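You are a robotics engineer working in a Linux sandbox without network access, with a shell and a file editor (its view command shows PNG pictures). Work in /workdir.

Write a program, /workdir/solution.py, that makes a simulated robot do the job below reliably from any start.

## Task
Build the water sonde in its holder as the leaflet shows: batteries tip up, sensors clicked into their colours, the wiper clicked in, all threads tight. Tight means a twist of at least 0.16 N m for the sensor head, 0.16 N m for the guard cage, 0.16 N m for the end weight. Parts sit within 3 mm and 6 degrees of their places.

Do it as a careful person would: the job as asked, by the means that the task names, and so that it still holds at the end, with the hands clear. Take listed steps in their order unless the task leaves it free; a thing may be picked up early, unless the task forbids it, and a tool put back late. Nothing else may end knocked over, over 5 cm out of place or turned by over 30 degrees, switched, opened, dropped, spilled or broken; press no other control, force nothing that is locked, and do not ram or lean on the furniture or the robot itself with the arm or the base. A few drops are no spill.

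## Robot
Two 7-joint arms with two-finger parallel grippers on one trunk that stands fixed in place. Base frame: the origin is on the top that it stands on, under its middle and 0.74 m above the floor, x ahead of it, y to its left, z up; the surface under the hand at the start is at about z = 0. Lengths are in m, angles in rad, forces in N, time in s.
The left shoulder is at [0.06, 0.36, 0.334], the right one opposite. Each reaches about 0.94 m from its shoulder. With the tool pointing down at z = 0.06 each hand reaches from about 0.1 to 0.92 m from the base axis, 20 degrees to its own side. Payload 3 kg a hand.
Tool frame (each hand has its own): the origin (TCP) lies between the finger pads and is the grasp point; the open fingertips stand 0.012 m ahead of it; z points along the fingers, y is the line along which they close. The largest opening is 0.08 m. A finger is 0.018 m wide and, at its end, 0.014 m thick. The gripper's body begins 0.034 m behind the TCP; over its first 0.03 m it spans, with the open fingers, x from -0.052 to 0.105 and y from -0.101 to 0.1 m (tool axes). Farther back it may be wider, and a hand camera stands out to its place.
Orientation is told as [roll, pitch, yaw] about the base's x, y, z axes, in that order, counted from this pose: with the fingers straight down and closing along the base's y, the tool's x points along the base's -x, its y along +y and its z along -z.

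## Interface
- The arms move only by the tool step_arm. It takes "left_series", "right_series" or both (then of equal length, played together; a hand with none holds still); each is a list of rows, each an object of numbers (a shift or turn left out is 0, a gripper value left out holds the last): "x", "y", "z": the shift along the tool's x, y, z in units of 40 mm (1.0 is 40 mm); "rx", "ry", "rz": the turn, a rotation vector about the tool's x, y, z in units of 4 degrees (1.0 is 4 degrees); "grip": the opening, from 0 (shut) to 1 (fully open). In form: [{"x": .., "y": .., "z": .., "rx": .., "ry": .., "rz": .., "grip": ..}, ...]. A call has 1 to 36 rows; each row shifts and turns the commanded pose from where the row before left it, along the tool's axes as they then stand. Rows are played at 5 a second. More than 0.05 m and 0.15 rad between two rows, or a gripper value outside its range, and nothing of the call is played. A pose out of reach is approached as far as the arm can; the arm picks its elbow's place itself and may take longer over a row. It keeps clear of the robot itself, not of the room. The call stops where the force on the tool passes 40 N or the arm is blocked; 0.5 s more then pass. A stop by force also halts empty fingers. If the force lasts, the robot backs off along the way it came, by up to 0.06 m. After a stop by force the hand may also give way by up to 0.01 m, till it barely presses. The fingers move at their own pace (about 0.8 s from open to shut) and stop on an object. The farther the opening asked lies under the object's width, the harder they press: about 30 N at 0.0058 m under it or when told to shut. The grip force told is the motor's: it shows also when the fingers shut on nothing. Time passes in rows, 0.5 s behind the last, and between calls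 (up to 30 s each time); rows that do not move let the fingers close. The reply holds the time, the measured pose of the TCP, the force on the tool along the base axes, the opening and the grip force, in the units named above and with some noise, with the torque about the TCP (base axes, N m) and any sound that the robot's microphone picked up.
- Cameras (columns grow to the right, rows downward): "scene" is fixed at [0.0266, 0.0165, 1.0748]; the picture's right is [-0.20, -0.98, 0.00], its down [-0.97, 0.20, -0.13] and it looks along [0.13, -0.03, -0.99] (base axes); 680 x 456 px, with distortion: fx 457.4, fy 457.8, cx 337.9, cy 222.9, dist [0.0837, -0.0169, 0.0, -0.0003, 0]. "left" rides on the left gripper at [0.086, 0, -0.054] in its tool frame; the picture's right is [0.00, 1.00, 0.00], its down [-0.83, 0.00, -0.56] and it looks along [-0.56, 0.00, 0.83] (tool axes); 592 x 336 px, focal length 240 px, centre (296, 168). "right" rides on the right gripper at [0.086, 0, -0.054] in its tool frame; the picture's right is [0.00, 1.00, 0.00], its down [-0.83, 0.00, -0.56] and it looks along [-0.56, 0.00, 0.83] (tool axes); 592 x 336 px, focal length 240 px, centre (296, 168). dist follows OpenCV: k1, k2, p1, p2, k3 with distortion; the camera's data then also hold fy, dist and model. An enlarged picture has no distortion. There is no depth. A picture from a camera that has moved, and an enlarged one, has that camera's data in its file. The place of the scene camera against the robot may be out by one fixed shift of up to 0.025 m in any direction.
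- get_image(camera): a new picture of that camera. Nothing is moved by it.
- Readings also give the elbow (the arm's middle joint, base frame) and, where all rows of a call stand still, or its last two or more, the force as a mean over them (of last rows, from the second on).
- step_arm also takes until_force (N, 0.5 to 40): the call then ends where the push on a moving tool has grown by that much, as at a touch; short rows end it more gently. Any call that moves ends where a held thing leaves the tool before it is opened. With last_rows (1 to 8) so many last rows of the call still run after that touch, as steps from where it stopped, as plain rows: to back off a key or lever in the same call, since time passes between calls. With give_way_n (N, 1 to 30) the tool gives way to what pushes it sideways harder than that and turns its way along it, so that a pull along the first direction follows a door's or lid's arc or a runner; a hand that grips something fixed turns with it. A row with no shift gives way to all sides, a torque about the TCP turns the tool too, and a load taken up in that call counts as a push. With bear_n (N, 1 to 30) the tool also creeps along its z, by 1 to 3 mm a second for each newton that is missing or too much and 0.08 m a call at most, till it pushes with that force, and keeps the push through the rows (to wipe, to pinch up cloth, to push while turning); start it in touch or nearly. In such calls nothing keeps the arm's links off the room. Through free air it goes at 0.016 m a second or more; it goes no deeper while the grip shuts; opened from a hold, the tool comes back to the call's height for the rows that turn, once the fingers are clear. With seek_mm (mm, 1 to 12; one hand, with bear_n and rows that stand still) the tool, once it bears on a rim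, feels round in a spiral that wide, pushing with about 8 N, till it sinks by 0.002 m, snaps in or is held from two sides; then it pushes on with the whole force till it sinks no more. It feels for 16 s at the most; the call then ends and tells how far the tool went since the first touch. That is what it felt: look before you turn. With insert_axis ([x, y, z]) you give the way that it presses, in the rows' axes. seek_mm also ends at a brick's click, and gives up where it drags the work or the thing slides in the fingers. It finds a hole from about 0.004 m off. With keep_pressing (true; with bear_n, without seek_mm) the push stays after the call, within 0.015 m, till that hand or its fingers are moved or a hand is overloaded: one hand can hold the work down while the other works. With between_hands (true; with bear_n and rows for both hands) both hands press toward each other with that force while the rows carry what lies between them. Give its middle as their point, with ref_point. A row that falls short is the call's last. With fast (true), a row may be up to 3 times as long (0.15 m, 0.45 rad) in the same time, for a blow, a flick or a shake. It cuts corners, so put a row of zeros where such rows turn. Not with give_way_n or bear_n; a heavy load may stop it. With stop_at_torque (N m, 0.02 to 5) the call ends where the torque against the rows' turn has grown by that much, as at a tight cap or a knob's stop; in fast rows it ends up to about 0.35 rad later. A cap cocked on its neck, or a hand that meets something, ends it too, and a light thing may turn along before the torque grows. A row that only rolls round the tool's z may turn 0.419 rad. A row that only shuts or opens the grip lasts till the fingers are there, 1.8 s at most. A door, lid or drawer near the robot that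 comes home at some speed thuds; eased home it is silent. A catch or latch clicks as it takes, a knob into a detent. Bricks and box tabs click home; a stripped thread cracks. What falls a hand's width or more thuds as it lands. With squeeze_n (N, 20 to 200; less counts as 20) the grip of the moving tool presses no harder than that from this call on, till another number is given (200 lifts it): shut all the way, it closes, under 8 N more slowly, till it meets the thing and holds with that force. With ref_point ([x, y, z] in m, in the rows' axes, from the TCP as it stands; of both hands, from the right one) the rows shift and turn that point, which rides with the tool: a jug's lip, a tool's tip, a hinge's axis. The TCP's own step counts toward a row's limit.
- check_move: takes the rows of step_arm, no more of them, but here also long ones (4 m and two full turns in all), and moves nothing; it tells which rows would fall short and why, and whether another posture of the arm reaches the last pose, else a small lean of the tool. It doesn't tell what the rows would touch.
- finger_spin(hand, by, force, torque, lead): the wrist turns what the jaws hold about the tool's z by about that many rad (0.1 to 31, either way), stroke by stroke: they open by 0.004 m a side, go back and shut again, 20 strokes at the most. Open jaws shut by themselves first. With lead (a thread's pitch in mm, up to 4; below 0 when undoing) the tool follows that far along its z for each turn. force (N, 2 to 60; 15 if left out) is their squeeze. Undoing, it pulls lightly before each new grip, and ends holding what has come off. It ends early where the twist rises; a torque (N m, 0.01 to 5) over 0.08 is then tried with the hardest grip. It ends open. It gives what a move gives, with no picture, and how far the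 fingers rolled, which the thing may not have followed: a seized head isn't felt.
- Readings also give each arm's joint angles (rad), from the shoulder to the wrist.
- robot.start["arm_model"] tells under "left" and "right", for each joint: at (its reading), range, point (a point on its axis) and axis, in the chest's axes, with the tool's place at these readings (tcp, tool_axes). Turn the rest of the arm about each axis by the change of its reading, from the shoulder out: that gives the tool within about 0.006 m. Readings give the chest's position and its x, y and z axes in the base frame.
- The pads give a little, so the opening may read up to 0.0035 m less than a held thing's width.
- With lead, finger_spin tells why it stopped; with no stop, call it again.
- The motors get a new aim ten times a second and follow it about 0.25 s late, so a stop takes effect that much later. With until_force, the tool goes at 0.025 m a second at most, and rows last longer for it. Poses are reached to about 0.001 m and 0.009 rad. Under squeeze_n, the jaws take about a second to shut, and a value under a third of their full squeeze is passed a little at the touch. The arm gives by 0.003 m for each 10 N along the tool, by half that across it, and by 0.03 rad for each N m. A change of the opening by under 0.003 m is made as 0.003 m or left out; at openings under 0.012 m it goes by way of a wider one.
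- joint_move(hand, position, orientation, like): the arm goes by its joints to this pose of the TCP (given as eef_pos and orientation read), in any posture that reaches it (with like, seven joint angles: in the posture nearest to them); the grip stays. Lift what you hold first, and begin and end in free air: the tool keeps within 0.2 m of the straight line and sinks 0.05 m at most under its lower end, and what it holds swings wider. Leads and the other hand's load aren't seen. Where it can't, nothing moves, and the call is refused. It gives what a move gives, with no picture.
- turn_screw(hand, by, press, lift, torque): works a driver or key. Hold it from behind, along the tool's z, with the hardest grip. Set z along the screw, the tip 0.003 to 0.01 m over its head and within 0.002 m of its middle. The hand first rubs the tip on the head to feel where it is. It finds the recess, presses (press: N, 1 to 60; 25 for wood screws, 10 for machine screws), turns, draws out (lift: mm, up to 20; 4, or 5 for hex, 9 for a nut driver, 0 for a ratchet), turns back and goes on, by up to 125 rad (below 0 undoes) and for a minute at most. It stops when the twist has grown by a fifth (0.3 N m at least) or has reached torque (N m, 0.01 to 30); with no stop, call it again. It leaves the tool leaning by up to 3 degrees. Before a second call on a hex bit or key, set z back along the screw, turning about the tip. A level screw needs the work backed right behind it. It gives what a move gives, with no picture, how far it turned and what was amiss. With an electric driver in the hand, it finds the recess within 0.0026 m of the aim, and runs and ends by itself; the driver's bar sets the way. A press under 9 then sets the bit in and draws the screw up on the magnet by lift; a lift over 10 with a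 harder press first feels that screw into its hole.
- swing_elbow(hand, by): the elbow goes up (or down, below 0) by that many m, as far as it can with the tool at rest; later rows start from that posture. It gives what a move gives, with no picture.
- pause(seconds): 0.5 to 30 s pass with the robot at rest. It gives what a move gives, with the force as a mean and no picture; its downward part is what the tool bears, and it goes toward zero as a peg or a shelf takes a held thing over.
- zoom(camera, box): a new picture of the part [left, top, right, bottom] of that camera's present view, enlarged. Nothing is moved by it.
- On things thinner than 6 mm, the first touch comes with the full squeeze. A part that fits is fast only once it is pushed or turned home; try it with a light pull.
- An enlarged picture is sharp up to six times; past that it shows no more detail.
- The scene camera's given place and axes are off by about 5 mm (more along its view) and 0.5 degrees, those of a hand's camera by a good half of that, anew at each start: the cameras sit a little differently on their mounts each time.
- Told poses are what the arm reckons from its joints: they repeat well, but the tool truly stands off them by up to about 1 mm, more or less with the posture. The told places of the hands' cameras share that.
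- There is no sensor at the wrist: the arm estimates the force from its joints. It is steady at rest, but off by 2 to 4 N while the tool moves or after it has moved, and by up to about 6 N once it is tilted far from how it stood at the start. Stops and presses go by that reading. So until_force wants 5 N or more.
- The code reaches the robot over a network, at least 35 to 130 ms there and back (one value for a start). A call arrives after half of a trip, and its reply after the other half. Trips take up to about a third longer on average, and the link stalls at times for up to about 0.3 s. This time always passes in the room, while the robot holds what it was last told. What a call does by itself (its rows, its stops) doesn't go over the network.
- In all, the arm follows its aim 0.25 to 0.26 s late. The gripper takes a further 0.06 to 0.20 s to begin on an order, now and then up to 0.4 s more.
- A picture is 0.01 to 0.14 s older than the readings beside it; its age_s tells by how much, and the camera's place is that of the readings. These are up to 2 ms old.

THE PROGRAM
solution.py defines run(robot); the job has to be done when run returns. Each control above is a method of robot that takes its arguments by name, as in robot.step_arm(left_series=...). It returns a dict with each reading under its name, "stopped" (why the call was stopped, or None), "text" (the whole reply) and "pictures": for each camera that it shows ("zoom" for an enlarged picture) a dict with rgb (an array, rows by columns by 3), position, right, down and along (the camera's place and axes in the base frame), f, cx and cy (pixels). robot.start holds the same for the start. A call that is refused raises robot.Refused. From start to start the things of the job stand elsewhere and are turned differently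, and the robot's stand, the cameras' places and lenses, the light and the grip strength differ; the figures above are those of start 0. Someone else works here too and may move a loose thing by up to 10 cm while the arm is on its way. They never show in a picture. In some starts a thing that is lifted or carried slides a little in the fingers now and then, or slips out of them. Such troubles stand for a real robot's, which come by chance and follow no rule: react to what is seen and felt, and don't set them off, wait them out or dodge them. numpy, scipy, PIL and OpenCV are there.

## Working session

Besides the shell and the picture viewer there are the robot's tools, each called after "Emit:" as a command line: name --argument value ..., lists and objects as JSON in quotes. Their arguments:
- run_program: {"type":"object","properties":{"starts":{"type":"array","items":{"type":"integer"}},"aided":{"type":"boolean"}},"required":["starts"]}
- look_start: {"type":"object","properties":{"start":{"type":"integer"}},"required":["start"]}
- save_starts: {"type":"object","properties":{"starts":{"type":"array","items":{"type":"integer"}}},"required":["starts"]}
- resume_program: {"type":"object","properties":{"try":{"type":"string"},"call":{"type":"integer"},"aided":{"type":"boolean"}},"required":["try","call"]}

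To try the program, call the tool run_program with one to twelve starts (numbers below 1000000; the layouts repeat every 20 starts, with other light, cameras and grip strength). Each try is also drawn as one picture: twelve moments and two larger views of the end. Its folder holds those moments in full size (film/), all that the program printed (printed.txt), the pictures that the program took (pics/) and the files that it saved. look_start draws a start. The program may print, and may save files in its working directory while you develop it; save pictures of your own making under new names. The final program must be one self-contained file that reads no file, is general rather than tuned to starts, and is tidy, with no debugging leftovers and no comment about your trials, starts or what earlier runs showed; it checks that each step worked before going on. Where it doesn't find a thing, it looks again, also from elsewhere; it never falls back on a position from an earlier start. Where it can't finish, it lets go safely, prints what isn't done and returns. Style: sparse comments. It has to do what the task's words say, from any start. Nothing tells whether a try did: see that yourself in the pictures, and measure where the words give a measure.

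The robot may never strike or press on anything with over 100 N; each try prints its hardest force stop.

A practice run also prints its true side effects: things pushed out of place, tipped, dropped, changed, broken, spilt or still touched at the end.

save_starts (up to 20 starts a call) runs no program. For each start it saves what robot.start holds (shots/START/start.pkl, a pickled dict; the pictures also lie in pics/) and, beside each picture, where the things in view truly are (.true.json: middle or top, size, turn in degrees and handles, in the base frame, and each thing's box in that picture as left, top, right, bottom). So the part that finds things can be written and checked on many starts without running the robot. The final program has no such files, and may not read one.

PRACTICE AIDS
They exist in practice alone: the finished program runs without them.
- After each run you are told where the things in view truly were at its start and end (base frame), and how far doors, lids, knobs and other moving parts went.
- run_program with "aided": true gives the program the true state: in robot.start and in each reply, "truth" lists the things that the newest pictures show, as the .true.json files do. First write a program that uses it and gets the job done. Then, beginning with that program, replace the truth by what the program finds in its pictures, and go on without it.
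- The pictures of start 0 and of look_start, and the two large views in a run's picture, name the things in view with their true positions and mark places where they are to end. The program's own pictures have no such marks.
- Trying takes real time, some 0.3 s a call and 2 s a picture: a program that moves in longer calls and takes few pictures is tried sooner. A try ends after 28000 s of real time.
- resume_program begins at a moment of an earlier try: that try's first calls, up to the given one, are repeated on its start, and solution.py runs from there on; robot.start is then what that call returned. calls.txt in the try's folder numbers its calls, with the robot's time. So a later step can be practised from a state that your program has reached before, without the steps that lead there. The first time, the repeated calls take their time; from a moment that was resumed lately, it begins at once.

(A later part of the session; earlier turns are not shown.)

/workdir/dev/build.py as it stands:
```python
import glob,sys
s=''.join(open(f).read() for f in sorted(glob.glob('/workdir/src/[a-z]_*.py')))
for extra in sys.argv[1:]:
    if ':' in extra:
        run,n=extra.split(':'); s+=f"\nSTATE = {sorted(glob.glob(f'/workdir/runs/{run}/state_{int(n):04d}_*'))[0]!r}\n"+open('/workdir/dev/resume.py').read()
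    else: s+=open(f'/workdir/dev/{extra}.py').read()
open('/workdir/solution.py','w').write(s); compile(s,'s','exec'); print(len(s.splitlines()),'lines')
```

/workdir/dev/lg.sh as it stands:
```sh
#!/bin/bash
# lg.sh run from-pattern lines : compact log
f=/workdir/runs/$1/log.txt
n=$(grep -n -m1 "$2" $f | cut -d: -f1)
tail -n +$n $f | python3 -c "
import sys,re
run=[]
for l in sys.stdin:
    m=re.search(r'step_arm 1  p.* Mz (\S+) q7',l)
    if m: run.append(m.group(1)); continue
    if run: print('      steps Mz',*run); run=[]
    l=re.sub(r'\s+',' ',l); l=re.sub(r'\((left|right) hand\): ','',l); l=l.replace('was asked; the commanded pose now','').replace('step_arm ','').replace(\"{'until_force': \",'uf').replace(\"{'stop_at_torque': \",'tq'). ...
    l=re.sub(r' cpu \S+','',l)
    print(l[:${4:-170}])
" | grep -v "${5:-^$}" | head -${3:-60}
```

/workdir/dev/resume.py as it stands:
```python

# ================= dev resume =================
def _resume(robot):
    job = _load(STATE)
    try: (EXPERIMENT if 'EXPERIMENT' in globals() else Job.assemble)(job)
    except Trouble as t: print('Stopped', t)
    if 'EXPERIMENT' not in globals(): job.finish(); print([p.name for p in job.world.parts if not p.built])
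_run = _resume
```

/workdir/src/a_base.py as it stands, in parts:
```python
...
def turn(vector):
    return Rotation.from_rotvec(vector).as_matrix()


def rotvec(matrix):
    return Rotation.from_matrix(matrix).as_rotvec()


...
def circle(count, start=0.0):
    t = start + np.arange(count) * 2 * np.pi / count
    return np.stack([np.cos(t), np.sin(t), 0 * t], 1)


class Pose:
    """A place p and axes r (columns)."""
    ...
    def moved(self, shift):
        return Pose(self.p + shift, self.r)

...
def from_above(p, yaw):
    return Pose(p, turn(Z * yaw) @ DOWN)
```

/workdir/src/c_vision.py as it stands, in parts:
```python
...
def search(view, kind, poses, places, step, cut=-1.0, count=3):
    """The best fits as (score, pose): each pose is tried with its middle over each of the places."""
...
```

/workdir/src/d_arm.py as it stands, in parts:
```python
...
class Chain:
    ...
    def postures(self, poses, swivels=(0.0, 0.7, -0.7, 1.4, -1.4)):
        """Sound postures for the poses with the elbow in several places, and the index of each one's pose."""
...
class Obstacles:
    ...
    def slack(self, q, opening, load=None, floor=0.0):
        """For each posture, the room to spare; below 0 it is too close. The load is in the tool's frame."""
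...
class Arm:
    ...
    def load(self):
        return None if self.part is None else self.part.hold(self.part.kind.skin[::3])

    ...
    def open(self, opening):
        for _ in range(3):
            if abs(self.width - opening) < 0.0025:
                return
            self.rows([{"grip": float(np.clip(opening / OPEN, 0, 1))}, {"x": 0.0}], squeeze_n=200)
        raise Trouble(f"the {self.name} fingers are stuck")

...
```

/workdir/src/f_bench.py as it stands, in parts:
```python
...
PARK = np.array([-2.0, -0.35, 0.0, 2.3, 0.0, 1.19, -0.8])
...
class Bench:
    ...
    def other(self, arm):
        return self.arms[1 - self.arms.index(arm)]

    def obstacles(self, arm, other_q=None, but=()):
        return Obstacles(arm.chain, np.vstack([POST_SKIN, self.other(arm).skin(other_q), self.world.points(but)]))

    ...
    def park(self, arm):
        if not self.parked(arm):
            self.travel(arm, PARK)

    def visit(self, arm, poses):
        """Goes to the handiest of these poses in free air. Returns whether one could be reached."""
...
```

```bash
cd /workdir; dev/lg.sh 029_start1 "build wiper" 70 200 "plan_pick\|plan_hand\|  *[lr] 1[78] \|best"; ls -l --time-style=full-iso runs/029_start9 | awk '{print $7,$9}' | grep -E "log|solution"
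```

```text
[407 699s] build wiper 
[414 714s] fit 64 wiper 0.62 moved [-0.6 0.1 0. ] err [-0.4 0.4 -0.1] tilt 88.7/88 yaw -71/-71 
[418 724s] hand_over right wiper 
[428 740s] held 66 wiper 0.53 0.53 0 hold [-25.8 0.4 5.9] d [-1.2 0.4 0.9] deg [-1.3 1.1 -0.2] err [-0. 1. -0.] tilt 27.5/28 yaw -147/-146 
[440 761s] held 67 wiper 0.27 0.28 1 hold [ 1.5 0.1 94.7] d [ 1.5 0.1 -0.3] deg [-0. 0.9 -0.9] err [0. 0.8 1.4] tilt 1.0/1 yaw -179/-179 
[440 761s] fit 67 sensor head 0.74 moved [0.1 0.1 0. ] err [0.6 0.4 0.4] tilt 0.0/0 yaw 0/0 
[443 766s] held 68 wiper 0.44 0.48 1 hold [ 1.9 0.2 94.9] d [0.5 0.1 0.2] deg [-0. 0.2 0.8] err [0.9 0.8 0.9] tilt 0.3/1 yaw 179/180 
[443 766s] fit 68 sensor head 0.77 moved [-0.1 -0.1 0. ] err [0.5 0.3 0.4] tilt 0.0/0 yaw -0/0 
[448 773s] l 8 uf8} p [381.2 -99.8 214.4] F [-0.5 1.3 1.1] Mz -0.11 q7 -2.196 w 0.0128 g 30.1 row 8 TOUCH  l 
[454 784s] l 16 uf8} p [380.8 -99.5 224.6] F [1.2 1.3 0.7] Mz -0.25 q7 -2.18 w 0.0 g 23.7 row 16 TOUCH  
[455 787s] l 12 uf28} p [ 380.8 -100.5 223.5] F [-2.8 5.8 22.8] Mz -0.16 q7 -2.18 w 0.0 g 23.6 snap 
[456 788s] touch_top wiper high 0.2 
[456 788s] build guard cage 
[461 794s] fit 69 guard cage 0.76 moved [-0.8 -1.7 0. ] err [-0.2 -0.1 0. ] tilt 90.0/90 yaw 106/-164 
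[465 803s] hand_over left guard cage 
[474 821s] held 71 guard cage 0.71 0.71 0 hold [9.7 0.2 8.5] d [-0.3 0.2 0.5] deg [ 0. 0.1 -0.2] err [-0.2 -0.1 1.1] tilt 29.0/29 yaw -146/34 
[485 841s] held 72 guard cage 0.74 0.74 0 hold [ 0.7 -0.3 94.1] d [ 0.7 -0.3 0.1] deg [0.2 0.2 0. ] err [-0.3 -0.1 0.7] tilt 0.3/0 yaw -45/45 
[485 841s] fit 72 sensor head 0.51 moved [-0.5 -0.7 0. ] err [ 0. -0.4 0.4] tilt 0.0/0 yaw 1/0 
[488 846s] held 73 guard cage 0.71 0.71 0 hold [ 1. -0.3 94.4] d [0.2 0. 0.3] deg [ 0. 0. -0.] err [-0.2 -0.6 0.7] tilt 0.2/0 yaw -44/46 
[488 846s] fit 73 sensor head 0.85 moved [-0.1 -0.3 0. ] err [-0.1 -0.7 0.4] tilt 0.0/0 yaw 1/0 
[493 852s] r 8 uf8} p [ 380.2 -100.7 217.2] F [-2.8 -1.3 3. ] Mz 0.13 q7 1.442 w 0.0573 g 30.2 row 7 TOUCH  
[495 856s] screw guard cage 
[500 864s] touch_top guard cage high 4.9 
[500 864s] plan_strokes guard cage right end [ 379.9 -100.7 212.5] yaw -123 cost 0.57 q [ 0.7 -0.3 -0. 2.6 -0. 0.9 -3.4] sweep 5.3 
[533 934s] r 7 tq0.4} p [ 380. -101. 211.9] F [-1. -0.6 4.7] Mz 0.0 q7 -1.431 w 0.0571 g 17.2 
[535 936s] r 3 p [ 379.8 -100.5 210.8] F [-1. -1.3 1.1] Mz 0.13 q7 -0.798 w 0.0721 g 0.0 
[537 944s] r finger_spin 0 p [ 379.9 -100.5 212.2] F [-1.9 0.4 0.5] Mz 0.12 q7 0.173 w 0.0723 g 0.1 0.995 
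[539 958s] r finger_spin 0 p [ 379.4 -100.6 211.6] F [-1.4 -1.5 -0.4] Mz 0.23 q7 -0.684 w 0.0711 g 0.1 the twist at the wrist rose to the torque asked for 0.035 
[545 970s] touch_top guard cage high -0.8 
[545 970s] build end weight 
[550 976s] fit 74 end weight 0.93 moved [-1. -1.8 0. ] err [-1. 0.3 0. ] tilt 0.0/0 yaw 0/-59 
[558 990s] held 75 end weight 0.78 0.78 0 hold [-0.3 -0. 20.8] d [-0.3 -0. -0.7] deg [ 0. -0.2 -0. ] err [-0.1 -0.5 -0.3] tilt 0.4/0 yaw 16/-43 
[558 990s] fit 75 guard cage 0.71 moved [-0.5 0.4 0. ] err [-0.5 -0.3 1.2] tilt 0.0/0 yaw -44/47 
[561 993s] held 76 end weight 0.81 0.81 0 hold [-0.3 0.1 21.4] d [-0. 0.2 0.6] deg [-0. -0.1 -0. ] err [ 0.1 -0.2 -0.1] tilt 0.2/0 yaw 16/-43 
[561 993s] fit 76 guard cage 0.80 moved [-0.1 0.2 0. ] err [-0.7 -0.1 1.2] tilt 0.0/0 yaw -44/47 
[563 996s] r 6 uf8} p [ 379.6 -100. 234.3] F [-1.5 -2.2 -0.1] Mz 0.12 q7 0.394 w 0.0569 g 29.8 row 6 TOUCH  
[565 999s] screw end weight 
[565 999s] plan_strokes end weight right end [ 379.3 -100.1 230.8] yaw -123 cost 0.57 q [ 0.7 -0.3 -0. 2.6 -0. 0.9 -3.4] sweep 5.3 
[600 1070s] r 7 tq0.4} p [379.4 -99.8 230.6] F [-1.6 -2.6 4.2] Mz 0.03 q7 -1.328 w 0.0568 g 17.8 
[602 1073s] r 2 p [379.2 -99.7 230.6] F [-1.2 -0.8 2. ] Mz 0.07 q7 -0.794 w 0.0728 g 0.2 
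[606 1090s] r finger_spin 0 p [379.6 -99.7 230.6] F [-0.2 -1.7 0.4] Mz 0.03 q7 -0.49 w 0.073 g 0.1 the twist at the wrist rose to the torque asked for 0.681 
[608 1103s] r finger_spin 0 p [379.6 -99.3 230. ] F [-0.4 -1.9 3.2] Mz -0.01 q7 -0.654 w 0.0715 g 0.1 the twist at the wrist rose to the torque asked for 0.035 
[614 1114s] touch_top end weight high -0.1 
[614 1114s] finish 
[617 1121s] END 
01:29:10.661892807 log.txt
01:14:23.113885430 solution.py
```

```bash
cd /workdir && echo S6; grep -B8 -A12 -m1 "TROUBLE" runs/029_start6/log.txt | sed 's/  */ /g' | cut -c1-230; echo S9; grep -B6 -A10 -m1 "TROUBLE" runs/029_start9/log.txt | sed 's/  */ /g' | cut -c1-200; echo S0; grep -E "plan_pick (guard|battery housing)|put_down|best guard" runs/029_start0/log.txt | sed 's/  */ /g' | cut -c1-200 | head -20
```

```text
S6
[232 371s] plan_pick battery right end [172.7 328.9 48. ] yaw 180 cost 2.51 q [ 1.1 0.9 0.2 1.3 0.5 1.3 -2.1](0.003, (0, -42), 0.02) cpu 1.2
[232 371s] REFUSED joint_move it found no way there; nothing moved [172.7 328.9 143. ] [ 1.1 0.9 0.2 1.3 0.5 1.3 -2.1]
[233 376s] REFUSED joint_move it found no way there; nothing moved [172.7 328.9 143. ] [ 1.1 0.9 0.2 1.3 0.5 1.3 -2.1]
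[234 378s] REFUSED joint_move it found no way there; nothing moved [172.7 328.9 143. ] [ 1.1 0.9 0.2 1.3 0.5 1.3 -2.1]
[235 379s] REFUSED joint_move it found no way there; nothing moved [172.7 328.9 143. ] [ 1.1 0.9 0.2 1.3 0.5 1.3 -2.1]
[236 380s] REFUSED joint_move it found no way there; nothing moved [172.7 328.9 143. ] [ 1.1 0.9 0.2 1.3 0.5 1.3 -2.1]
[240 384s] best battery 0.57 [171.2 327.4 0. ] up 1 cpu 0.1
[240 384s] fit 53 green battery 0.92 moved [-0.1 0. 0. ] err [1.1 0.4 0. ] tilt 0.0/0 yaw 0/172
[242 386s] !! TROUBLE in fetch : something is in the way to the battery
[243 387s] plan_pick battery right end [174.1 327.4 48. ] yaw 180 cost 2.31 q [ 1.1 0.9 0.2 1.4 0.5 1.3 -2.1](0.003, (0, -42), 0.02) cpu 1.3
[243 387s] REFUSED joint_move it found no way there; nothing moved [174.1 327.4 143. ] [ 1.1 0.9 0.2 1.4 0.5 1.3 -2.1]
[246 390s] best battery 0.56 [171.9 327.4 0. ] up 1 cpu 0.1
[246 390s] fit 54 green battery 0.91 moved [-0.6 -0. 0. ] err [1.2 0.4 0. ] tilt 0.0/0 yaw 0/172
[248 392s] !! TROUBLE in fetch : something is in the way to the battery
[249 393s] plan_pick battery right end [174.2 327.4 48. ] yaw 180 cost 2.31 q [ 1.1 0.9 0.2 1.4 0.5 1.3 -2.1](0.003, (0, -42), 0.02) cpu 1.3
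[249 393s] REFUSED joint_move it found no way there; nothing moved [174.2 327.4 143. ] [ 1.1 0.9 0.2 1.4 0.5 1.3 -2.1]
[252 396s] best battery 0.58 [171.2 328.2 0. ] up 1 cpu 0.1
[252 396s] fit 55 green battery 0.92 moved [ 0. -0.6 0. ] err [1.3 0.6 0. ] tilt 0.0/0 yaw 0/172
[254 398s] !! TROUBLE in fetch : something is in the way to the battery
[254 398s] plan_pick battery right end [174.3 327.6 48. ] yaw 180 cost 2.31 q [ 1.1 0.9 0.2 1.4 0.5 1.3 -2.1](0.003, (0, -42), 0.02) cpu 1.3
[254 398s] REFUSED joint_move it found no way there; nothing moved [174.3 327.6 143. ] [ 1.1 0.9 0.2 1.4 0.5 1.3 -2.1]
S9
[281 420s] r step_arm 15 {'until_force': 8} p [381.1 31.3 110.8] F [-0.1 1. 0.5] Mz 0.01 q7 -0.686 w 0.0 g 21.7 row 14 (right hand): TOUCH was asked; the commanded pose now 
[282 421s] touch_top battery high 0.8 cpu 0.1
[282 421s] build sensor head
[282 421s] plan_pick sensor head right end [236.8 69.9 40. ] yaw 126 cost 0.03 q [ 1.2 0.1 0. 2.5 0. 0.5 -1. ](0.0, (0, 0), 0.02) cpu 0.5
[286 426s] best sensor head 0.93 [235.4 68.5 0. ] up 1 cpu 0.1
[286 426s] fit 56 sensor head 0.86 moved [-0.7 0.6 0. ] err [-0.3 -0.9 -0. ] tilt 0.0/0 yaw 35/35
[289 433s] !! TROUBLE in fetch : the fingers missed the sensor head
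[291 437s] search sensor head
[298 452s] best sensor head 0.88 [183.5 128.9 0. ] up 1 cpu 0.3
[298 452s] plan_pick sensor head right end [183.5 128.9 40. ] yaw 1 cost 0.18 q [ 1.3 0.2 -0. 2.4 0. 0.5 1.3](0.0, (0, 0), 0.02) cpu 0.3
[306 470s] best sensor head 0.91 [183.5 128.9 0. ] up 1 cpu 0.1
[306 470s] fit 58 sensor head 0.85 moved [0.8 0.2 0. ] err [-0.7 0. -0. ] tilt 0.0/0 yaw 35/35
[314 485s] held 59 sensor head 0.86 0.86 0 hold [-1. 0.2 41.5] d [-1. 0.2 1.5] deg [-0.1 -0.2 -0.2] err [-0.3 0.3 -0.6] tilt 0.3/0 yaw -14/-14
[314 485s] fit 59 battery housing 0.79 moved [-0.1 0.3 0. ] err [0.4 0.5 0. ] tilt 0.0/0 yaw -0/0
[317 488s] held 60 sensor head 0.88 0.88 0 hold [-1.2 0.2 41.5] d [-0.1 0.1 -0. ] deg [-0. 0.1 0. ] err [-0.1 -0.3 -0.3] tilt 0.3/0 yaw -15/-15
[317 488s] fit 60 battery housing 0.85 moved [-0.1 -0.3 0. ] err [0.4 0.2 0. ] tilt 0.0/0 yaw -1/0
[322 494s] r step_arm 8 {'until_force': 8} p [379.7 51. 117.6] F [ 0.9 0.4 -1. ] Mz 0.03 q7 1.702 w 0.0572 g 27.7 row 6 (right hand): TOUCH was asked; the commanded pose now 
S0
[77 105s] best guard cage 0.52 [106.1 26. 29. ] up 0 cpu 1.5
[77 105s] best guard cage 0.54 [103.2 43.4 29. ] up 0 cpu 2.9
[97 147s] best guard cage 0.64 [184.3 27.8 29. ] up 0 cpu 2.1
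[97 147s] plan_pick guard cage right end [174. 28.8 34.6] yaw -171 cost 1.57 q [ 1.4 0.2 -0.1 2.4 -0.2 1. -1.8](0.0, (-25, 0), 0.02) cpu 0.5
[97 147s] plan_pick battery housing right end [112.6 220.7 54. ] yaw 105 cost 1.11 q [ 0.9 0.4 0.5 2.2 -0.2 0.4 -0.2](0.0, (0, -12), 0.02) cpu 1.1
[436 730s] put_down 
[486 826s] plan_pick guard cage right end [174. 28.8 34.6] yaw -171 cost 1.61 q [ 1.4 0.2 -0.1 2.4 -0.2 1. -1.8](0.0, (-25, 0), 0.02) cpu 0.5
[491 836s] best guard cage 0.60 [86.8 12.4 29. ] up 0 cpu 0.1
```

View /workdir/runs/029_start9/film.png

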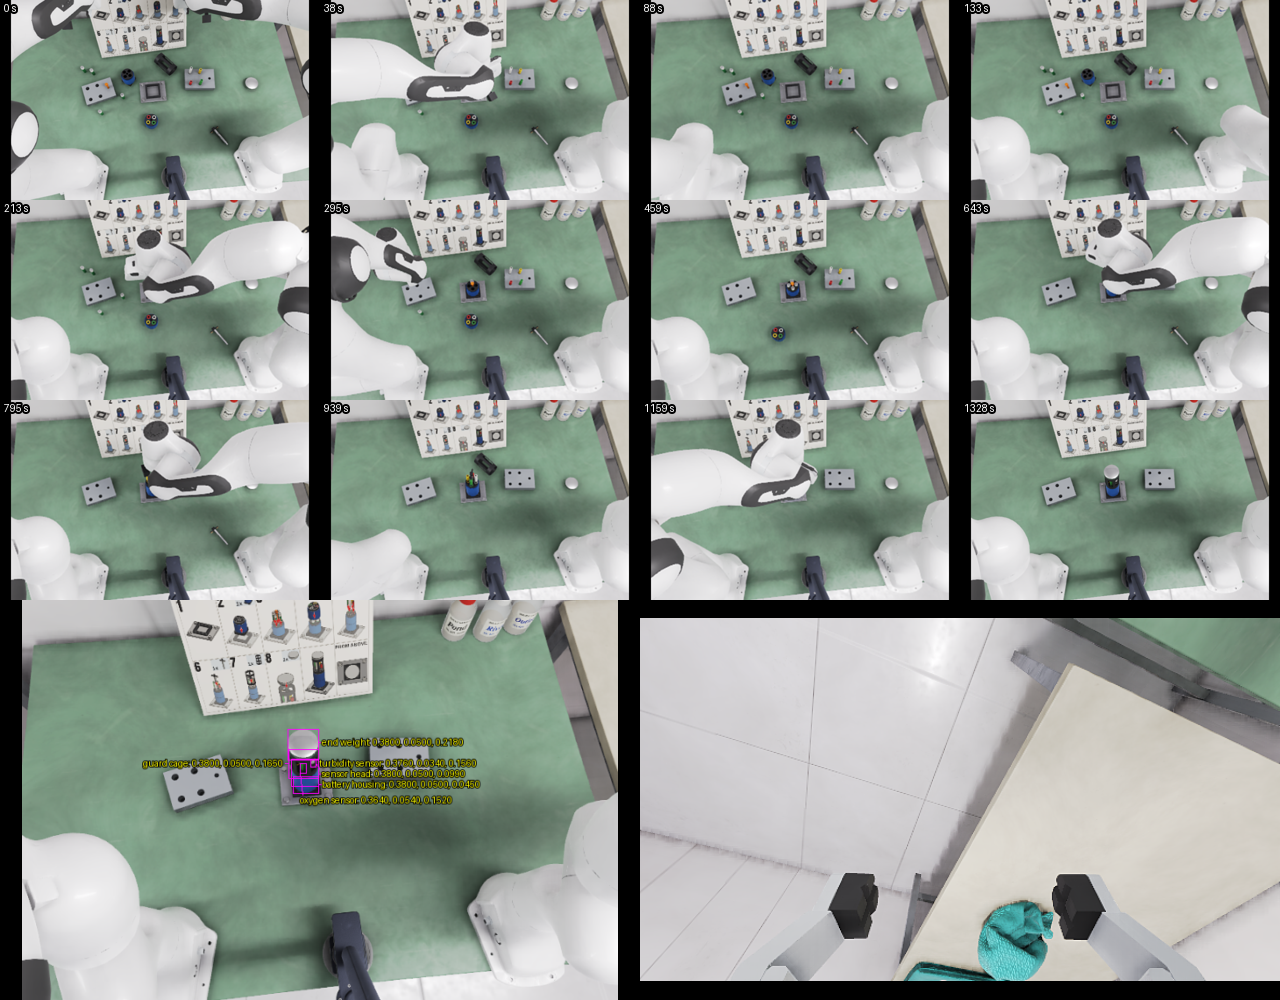

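```bash
cd /workdir && python3 - <<'E'
import json,glob,numpy as np
rows=[]
for f in sorted(glob.glob('/workdir/shots/*/pics/*.true.json')):
    d=json.load(open(f)); d=d if isinstance(d,list) else d.get('things',d)
    n=int(f.split('/')[3])%20
    for t in d:
        if t['name'] in('leaflet',) or 'bottle' in t['name'] or 'block' in t['name']: continue
        c=np.array(t['centre'][:2]); r=min(np.hypot(*(c-[.06,s*.36])) for s in(1,-1)); rows.append((round(r,3),n,t['name'],tuple(c),round(np.hypot(*c),3)))
rows=sorted(set(rows))
for r in rows[:14]: print(r)
print(sorted(set((r[4],r[1],r[2]) for r in rows))[:8])
E
cat > dev/x_check.py <<'E'

import re
def EXPERIMENT(job):
    robot = job.link.robot
    L, R = job.arms; b = np.array([0.171, 0.327, 0.046])
    def check(arm, goals):
        a = arm.pose; rows = []
        for g in goals:
            row = np.append((g.p - a.p) @ a.r / 0.04, np.degrees(rotvec(a.r.T @ g.r)) / 4); a = g
            rows.append(dict(zip(("x", "y", "z", "rx", "ry", "rz"), row.tolist())))
        c = robot.check_move(**{arm.name + '_series': rows}).get(arm.name + ' hand would fall short')
        if not c: return 'OK'
        m = re.search(r'\(row (\d+): (.*?); short by ([\d.]+)', c)
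        return f"{m[1]}{m[2][-4:]}{float(m[3])*1e3:.0f}" + ('' if 'no clear' in c else '*') if m else c[:60]
    for arm in (R, L):
        job.park(job.other(arm))
        job.visit(arm, [from_above([0.36, 0.24, 0.3], np.pi)])
        for lean in (0, 30, 45, 60, 75):
            out = []
            for az in (-110, -80, -50, -17, 15, 45, 75):
                d = circle(1, np.radians(az))[0]
                pose = from_above(b, np.radians(az) + np.pi) @ Pose(0 * Z, turn(np.radians([0, -lean, 0])))
                q, _ = arm.chain.postures([pose])
                s = job.obstacles(arm, PARK, job.world.batteries).slack(q, 0.034).max() * 1e3 if len(q) else np.nan
                out.append(f"{check(arm, [pose.moved(0.08 * d + 0.1 * Z)] + [pose.moved(d * t) for t in (0.04, 0.03, 0.02, 0.01, 0)]):>10}/{s:3.0f}")
            print(arm.name, lean, *out)
E
ls runs/029_start6 | grep state | tr '\n' ' '; python3 dev/build.py hooks x_check 029_start6:232
```

```text
(np.float64(0.115), 6, 'green battery', (np.float64(0.17), np.float64(0.327)), np.float64(0.369))
(np.float64(0.124), 19, 'green battery', (np.float64(0.162), np.float64(0.29)), np.float64(0.332))
(np.float64(0.141), 0, 'wiper', (np.float64(0.2), np.float64(-0.373)), np.float64(0.423))
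(np.float64(0.149), 0, 'battery housing', (np.float64(0.111), np.float64(0.22)), np.float64(0.246))
(np.float64(0.151), 13, 'green battery', (np.float64(0.155), np.float64(0.243)), np.float64(0.288))
(np.float64(0.153), 7, 'end weight', (np.float64(0.211), np.float64(-0.335)), np.float64(0.396))
(np.float64(0.157), 13, 'oxygen sensor', (np.float64(0.157), np.float64(-0.237)), np.float64(0.284))
(np.float64(0.162), 9, 'wiper', (np.float64(0.145), np.float64(-0.222)), np.float64(0.265))
(np.float64(0.164), 11, 'acidity sensor', (np.float64(0.224), np.float64(-0.355)), np.float64(0.42))
(np.float64(0.169), 5, 'green battery', (np.float64(0.162), np.float64(0.495)), np.float64(0.521))
(np.float64(0.175), 1, 'guard cage', (np.float64(0.168), np.float64(-0.222)), np.float64(0.278))
(np.float64(0.176), 8, 'guard cage', (np.float64(0.155), np.float64(-0.212)), np.float64(0.263))
(np.float64(0.177), 2, 'sensor head', (np.float64(0.106), np.float64(0.189)), np.float64(0.217))
(np.float64(0.181), 6, 'green battery', (np.float64(0.109), np.float64(0.186)), np.float64(0.216))
[(np.float64(0.117), 2, 'end weight'), (np.float64(0.135), 0, 'guard cage'), (np.float64(0.148), 8, 'wiper'), (np.float64(0.154), 17, 'guard cage'), (np.float64(0.159), 13, 'green battery'), (np.float64(0.167), 3, 'sensor head'), (np.float64(0.173), 2, 'green battery'), (np.float64(0.174), 0, 'sensor head')]
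state_0097_build_battery_housing.pkl state_0104_insert_battery_housing.pkl state_0122_build_drying_capsule.pkl state_0130_insert_drying_capsule.pkl state_0155_build_battery.pkl state_0164_insert_battery.pkl state_0183_build_battery.pkl state_0191_insert_battery.pkl state_0209_build_battery.pkl state_0217_insert_battery.pkl state_0232_build_battery.pkl 2053 lines
```

Emit:
resume_program --try "029_start6" --call 232

```text
start 6: the program ran to its end; ended at 402 s after 79 calls; force stops 0; side effects: none; picture: runs/030_start6/film.png
truly, at the start (base frame, m): battery housing middle [0.439, 0.156, 0.037], turned -44.0 degrees; green battery middle [0.226, 0.023, 0.025], turned 81.0 degrees; green battery middle [0.17, 0.327, 0.025], turned 172.0 degrees; green battery middle [0.294, 0.107, 0.025], turned 131.0 degrees; green battery middle [0.109, 0.186, 0.025], turned 100.0 degrees; drying capsule middle [0.318, 0.172, 0.036], turned -82.0 degrees; sensor head middle [0.177, -0.04, 0.029], turned 56.0 degrees; acidity sensor middle [0.347, -0.21, 0.032], turned -59.0 degrees; conductivity sensor middle [0.418, -0.22, 0.036], turned -59.0 degrees; oxygen sensor middle [0.37, -0.248, 0.04], turned -59.0 degrees; turbidity sensor middle [0.395, -0.181, 0.044], turned -59.0 degrees; wiper middle [0.215, -0.19, 0.006], turned -47.0 degrees; guard cage middle [0.439, 0.036, 0.029], turned -53.0 degrees; end weight middle [0.424, -0.077, 0.01], turned 106.0 degrees; leaflet middle [0.637, 0.011, 0.133], turned -91.0 degrees; sample bottle middle [0.71, -0.42, 0.068], turned -107.0 degrees
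truly, at the end (base frame, m): battery housing middle [0.331, 0.0, 0.045], turned -90.0 degrees; green battery middle [0.315, 0.0, 0.073], turned -125.0 degrees; green battery middle [0.17, 0.327, 0.025], turned 172.0 degrees; green battery middle [0.346, 0.0, 0.073], turned 162.0 degrees; green battery middle [0.33, -0.016, 0.073], turned 40.0 degrees; drying capsule middle [0.331, 0.0, 0.079], turned -67.0 degrees; sensor head middle [0.177, -0.04, 0.029], turned 56.0 degrees; acidity sensor middle [0.347, -0.21, 0.032], turned -59.0 degrees; conductivity sensor middle [0.418, -0.22, 0.036], turned -59.0 degrees; oxygen sensor middle [0.37, -0.248, 0.04], turned -59.0 degrees; turbidity sensor middle [0.395, -0.181, 0.044], turned -59.0 degrees; wiper middle [0.215, -0.19, 0.006], turned -47.0 degrees; guard cage middle [0.439, 0.036, 0.029], turned -53.0 degrees; end weight middle [0.424, -0.077, 0.01], turned 106.0 degrees; cell block middle [0.312, 0.216, 0.012], turned -82.0 degrees; leaflet middle [0.637, 0.011, 0.133], turned -91.0 degrees
right 0    1 arm26/-42    2body73/-42    2body22/-42    2 arm37/-42    1 arm11/-42    1 arm92/-42   1 arm154/-42
right 30    2body90/ -6    2body21/ -6     5body9/ -6    6body11/ -6    5body10/  1    1ched71/-36   1 arm122/nan
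right 45    2body93/-29     3body8/ -6    6body10/ -6     6body4/ -6    1ched23/ -5   1ched104/nan   1ched144/nan
right 60    2body94/nan     4body9/-29    6body10/-29     6body4/-29    1ched55/nan   1ched129/nan   1ched168/nan
right 75    1der)47/nan    5body12/-48    6body10/-48     6body4/-48    1ched80/nan   1ched146/nan   1ched186/nan
left 0   1body147/nan   1der)117/nan    1body94/nan    1body86/nan   1body100/nan   1der)126/nan   1body161/nan
left 30    1body84/nan     1body8/nan    2body69/nan    2der)24/nan     3der)8/nan    2der)61/nan   1body135/nan
left 45    1body27/nan    2body45/nan     4body4/nan         OK/nan     5body8/nan    2body19/nan    1body22/nan
left 60    1body27/nan    2body45/-29     4body4/-29         OK/-29     5body8/-29    2body21/-29    1body21/nan
left 75    1body28/-48    2body43/-48     4body4/-48         OK/-48     5body6/-48    2body18/-48    1body21/-48
```

```bash
cd /workdir && cat > dev/x_check.py <<'E'

import re
def EXPERIMENT(job):
    robot = job.link.robot
    L, R = job.arms
    def check(arm, goals):
        a = arm.pose; rows = []
        for g in goals:
            row = np.append((g.p - a.p) @ a.r / 0.04, np.degrees(rotvec(a.r.T @ g.r)) / 4); a = g
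            rows.append(dict(zip(("x", "y", "z", "rx", "ry", "rz"), row.tolist())))
        c = robot.check_move(**{arm.name + '_series': rows}).get(arm.name + ' hand would fall short')
        if not c: return None
        m = re.search(r'\(row (\d+): (.*?); short by ([\d.]+)', c)
        return int(m[1]), m[2][-4:], float(m[3])
    print([a.width for a in job.arms], L.chain.shoulder, R.chain.shoulder)
    for arm, azs in ((R, (-75, -55, -35, -17, 0)), (L, (-55, -35, -17, 0, 20))):
        job.park(job.other(arm))
        for sign in (-1, 1):
          job.visit(arm, [from_above([0.36, 0.24, 0.3], np.pi * (sign < 0) - 0.5)])
          for opening in (0.034, 0.07)[:1 + (sign < 0)]:
            arm.open(opening)
            for lean, z in ((42, 0.015), (42, 0.046), (42, 0.08), (60, 0.046), (25, 0.046)):
                out = []
                for az in azs:
                    d = circle(1, np.radians(az))[0]; rr = np.append(0.24, np.arange(0.19, 0.088, -0.003))
                    pose = from_above(L.chain.shoulder * [1, 1, 0] + Z * z, np.radians(az) + np.pi * (sign < 0)) @ Pose(0 * Z, turn(np.radians([0, sign * lean, 0])))
                    c = check(arm, [pose.moved(d * t + 0.06 * Z * (t > 0.2)) for t in rr])
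                    out.append('   free' if c is None else f"{(rr[c[0] - 1] + c[2]) * 1e3:3.0f}{c[1]}")
                print(arm.name, sign, opening, lean, z, *out)
E
python3 dev/build.py hooks x_check 029_start6:232; python3 - <<'E'
import json,glob
for n in (0,20,1,21,6,26):
    for f in glob.glob(f'/workdir/shots/{n}/pics/*scene.true.json'):
        d=json.load(open(f)); d=d if isinstance(d,list) else d.get('things',d); print(n,[t['centre'] for t in d][:3])
E
```

```text
2056 lines
0 [[0.111, 0.22, 0.037], [0.226, 0.195, 0.025], [0.426, -0.026, 0.025]]
1 [[0.381, 0.078, 0.037], [0.361, 0.345, 0.025], [0.468, -0.167, 0.025]]
6 [[0.439, 0.156, 0.037], [0.226, 0.023, 0.025], [0.17, 0.327, 0.025]]
```

Emit:
resume_program --try "029_start6" --call 232

```text
start 6: the program ran to its end; ended at 434 s after 169 calls; force stops 0; side effects: none; picture: runs/031_start6/film.png
truly, at the start (base frame, m): battery housing middle [0.439, 0.156, 0.037], turned -44.0 degrees; green battery middle [0.226, 0.023, 0.025], turned 81.0 degrees; green battery middle [0.17, 0.327, 0.025], turned 172.0 degrees; green battery middle [0.294, 0.107, 0.025], turned 131.0 degrees; green battery middle [0.109, 0.186, 0.025], turned 100.0 degrees; drying capsule middle [0.318, 0.172, 0.036], turned -82.0 degrees; sensor head middle [0.177, -0.04, 0.029], turned 56.0 degrees; acidity sensor middle [0.347, -0.21, 0.032], turned -59.0 degrees; conductivity sensor middle [0.418, -0.22, 0.036], turned -59.0 degrees; oxygen sensor middle [0.37, -0.248, 0.04], turned -59.0 degrees; turbidity sensor middle [0.395, -0.181, 0.044], turned -59.0 degrees; wiper middle [0.215, -0.19, 0.006], turned -47.0 degrees; guard cage middle [0.439, 0.036, 0.029], turned -53.0 degrees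; end weight middle [0.424, -0.077, 0.01], turned 106.0 degrees; leaflet middle [0.637, 0.011, 0.133], turned -91.0 degrees; sample bottle middle [0.71, -0.42, 0.068], turned -107.0 degrees
truly, at the end (base frame, m): battery housing middle [0.331, 0.0, 0.045], turned -90.0 degrees; green battery middle [0.315, 0.0, 0.073], turned -125.0 degrees; green battery middle [0.17, 0.327, 0.025], turned 172.0 degrees; green battery middle [0.346, 0.0, 0.073], turned 162.0 degrees; green battery middle [0.33, -0.016, 0.073], turned 40.0 degrees; drying capsule middle [0.331, 0.0, 0.079], turned -67.0 degrees; sensor head middle [0.177, -0.04, 0.029], turned 56.0 degrees; acidity sensor middle [0.347, -0.21, 0.032], turned -59.0 degrees; conductivity sensor middle [0.418, -0.22, 0.036], turned -59.0 degrees; oxygen sensor middle [0.37, -0.248, 0.04], turned -59.0 degrees; turbidity sensor middle [0.395, -0.181, 0.044], turned -59.0 degrees; wiper middle [0.215, -0.19, 0.006], turned -47.0 degrees; guard cage middle [0.439, 0.036, 0.029], turned -53.0 degrees; end weight middle [0.424, -0.077, 0.01], turned 106.0 degrees; cell block middle [0.312, 0.216, 0.012], turned -82.0 degrees; leaflet middle [0.637, 0.011, 0.133], turned -91.0 degrees
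[0.0799, 0.0] [0.1 0.4 0.3] [ 0.1 -0.4  0.3]
right -1 0.034 42 0.015 111body 112body 112body 112body 259ched
right -1 0.034 42 0.046 117body 118body 118body 117body 255ched
right -1 0.034 42 0.08 117body 118body 118body 117body 252ched
right -1 0.034 60 0.046 118body 118body 118body 118body 283ched
right -1 0.034 25 0.046 131body 133body 133body 132body 133body
right -1 0.07 42 0.015 111body 112body 112body 112body 259ched
right -1 0.07 42 0.046 112body 113body 113body 113body 255ched
right -1 0.07 42 0.08 112body 113body 113body 113body 252ched
right -1 0.07 60 0.046 114body 114body 114body 114body 283ched
right -1 0.07 25 0.046 131body 133body 133body 132body 133body
right 1 0.034 42 0.015 142body 143body 142body 141body 259ched
right 1 0.034 42 0.046 142body 143body 142body 141body 255ched
right 1 0.034 42 0.08 118body 118body 118body 117body 252ched
right 1 0.034 60 0.046 118body 119body 119body 118body 283ched
right 1 0.034 25 0.046 173body 174body 173body 173body 171body
left -1 0.034 42 0.015 113body 113body 111body 110body 107body
left -1 0.034 42 0.046 118body 118body 117body 115body 113body
left -1 0.034 42 0.08 122der) 122der) 127body 127body 121der)
left -1 0.034 60 0.046 119body 119body 118body 117body 114body
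left -1 0.034 25 0.046 180der) 180der) 201der) 180der) 180der)
left -1 0.07 42 0.015 113body 113body 111body 110body 107body
left -1 0.07 42 0.046 113body 113body 113body 112der) 110der)
left -1 0.07 42 0.08 122der) 122der) 127body 127body 121der)
left -1 0.07 60 0.046 114body 115body 114body 113body 111body
left -1 0.07 25 0.046 180der) 180der) 201der) 180der) 180der)
left 1 0.034 42 0.015 143body 143body 142body 140body 137body
left 1 0.034 42 0.046 143body 143body 142body 140body 137body
left 1 0.034 42 0.08 119body 119body 118body 116body 113body
left 1 0.034 60 0.046 120body 120body 119body 117body 114body
left 1 0.034 25 0.046 174body 174body 173body 171body 168body
```

```bash
cd /workdir && ls && wc -l src/*.py && ls dev runs | head -100
```

```text
data
dev
pics
runs
shots
solution.py
src
start0
v
worlds
   96 src/a_base.py
  151 src/b_shapes.py
  287 src/c_vision.py
  408 src/d_arm.py
  223 src/e_world.py
  135 src/f_bench.py
  249 src/g_plan.py
  362 src/h_job.py
 1911 total
dev:
__pycache__
build.py
c1.py
ed.py
f1.py
f10.py
f2.py
f3.py
f4.py
f5.py
f6.py
f7.py
f8.py
f9.py
fake.py
fits.py
fix16.npy
geo.py
hooks.py
kin0.py
lay.py
lg.sh
lib0.py
lib1.py
load.py
m.py
m1.py
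m2.py
measure.py
mos.py
p1.py
p2.py
p3.py
rect.py
resume.py
t1.py
t2.py
t3.py
t4.py
t5.py
t6.py
t7.py
t8.py
t9.py
w1.py
x_check.py
x_survey.py

runs:
002_start0
003_start0
004_start0
005_start3
006_start16
006_start7
007_start27
008_start10
009_start16
010_start16
011_start16
012_start16
013_start16
014_start16
015_start16
016_start16
018_start20
018_start21
018_start22
018_start23
018_start24
018_start25
019_start16
020_start16
021_start40
021_start42
021_start44
021_start45
021_start48
021_start53
022_start1
022_start6
022_start9
023_start1
023_start6
023_start9
024_start1
024_start6
024_start9
025_start1
025_start9
026_start1
027_start6
028_start6
029_start0
029_start1
029_start6
029_start9
030_start6
031_start6
```

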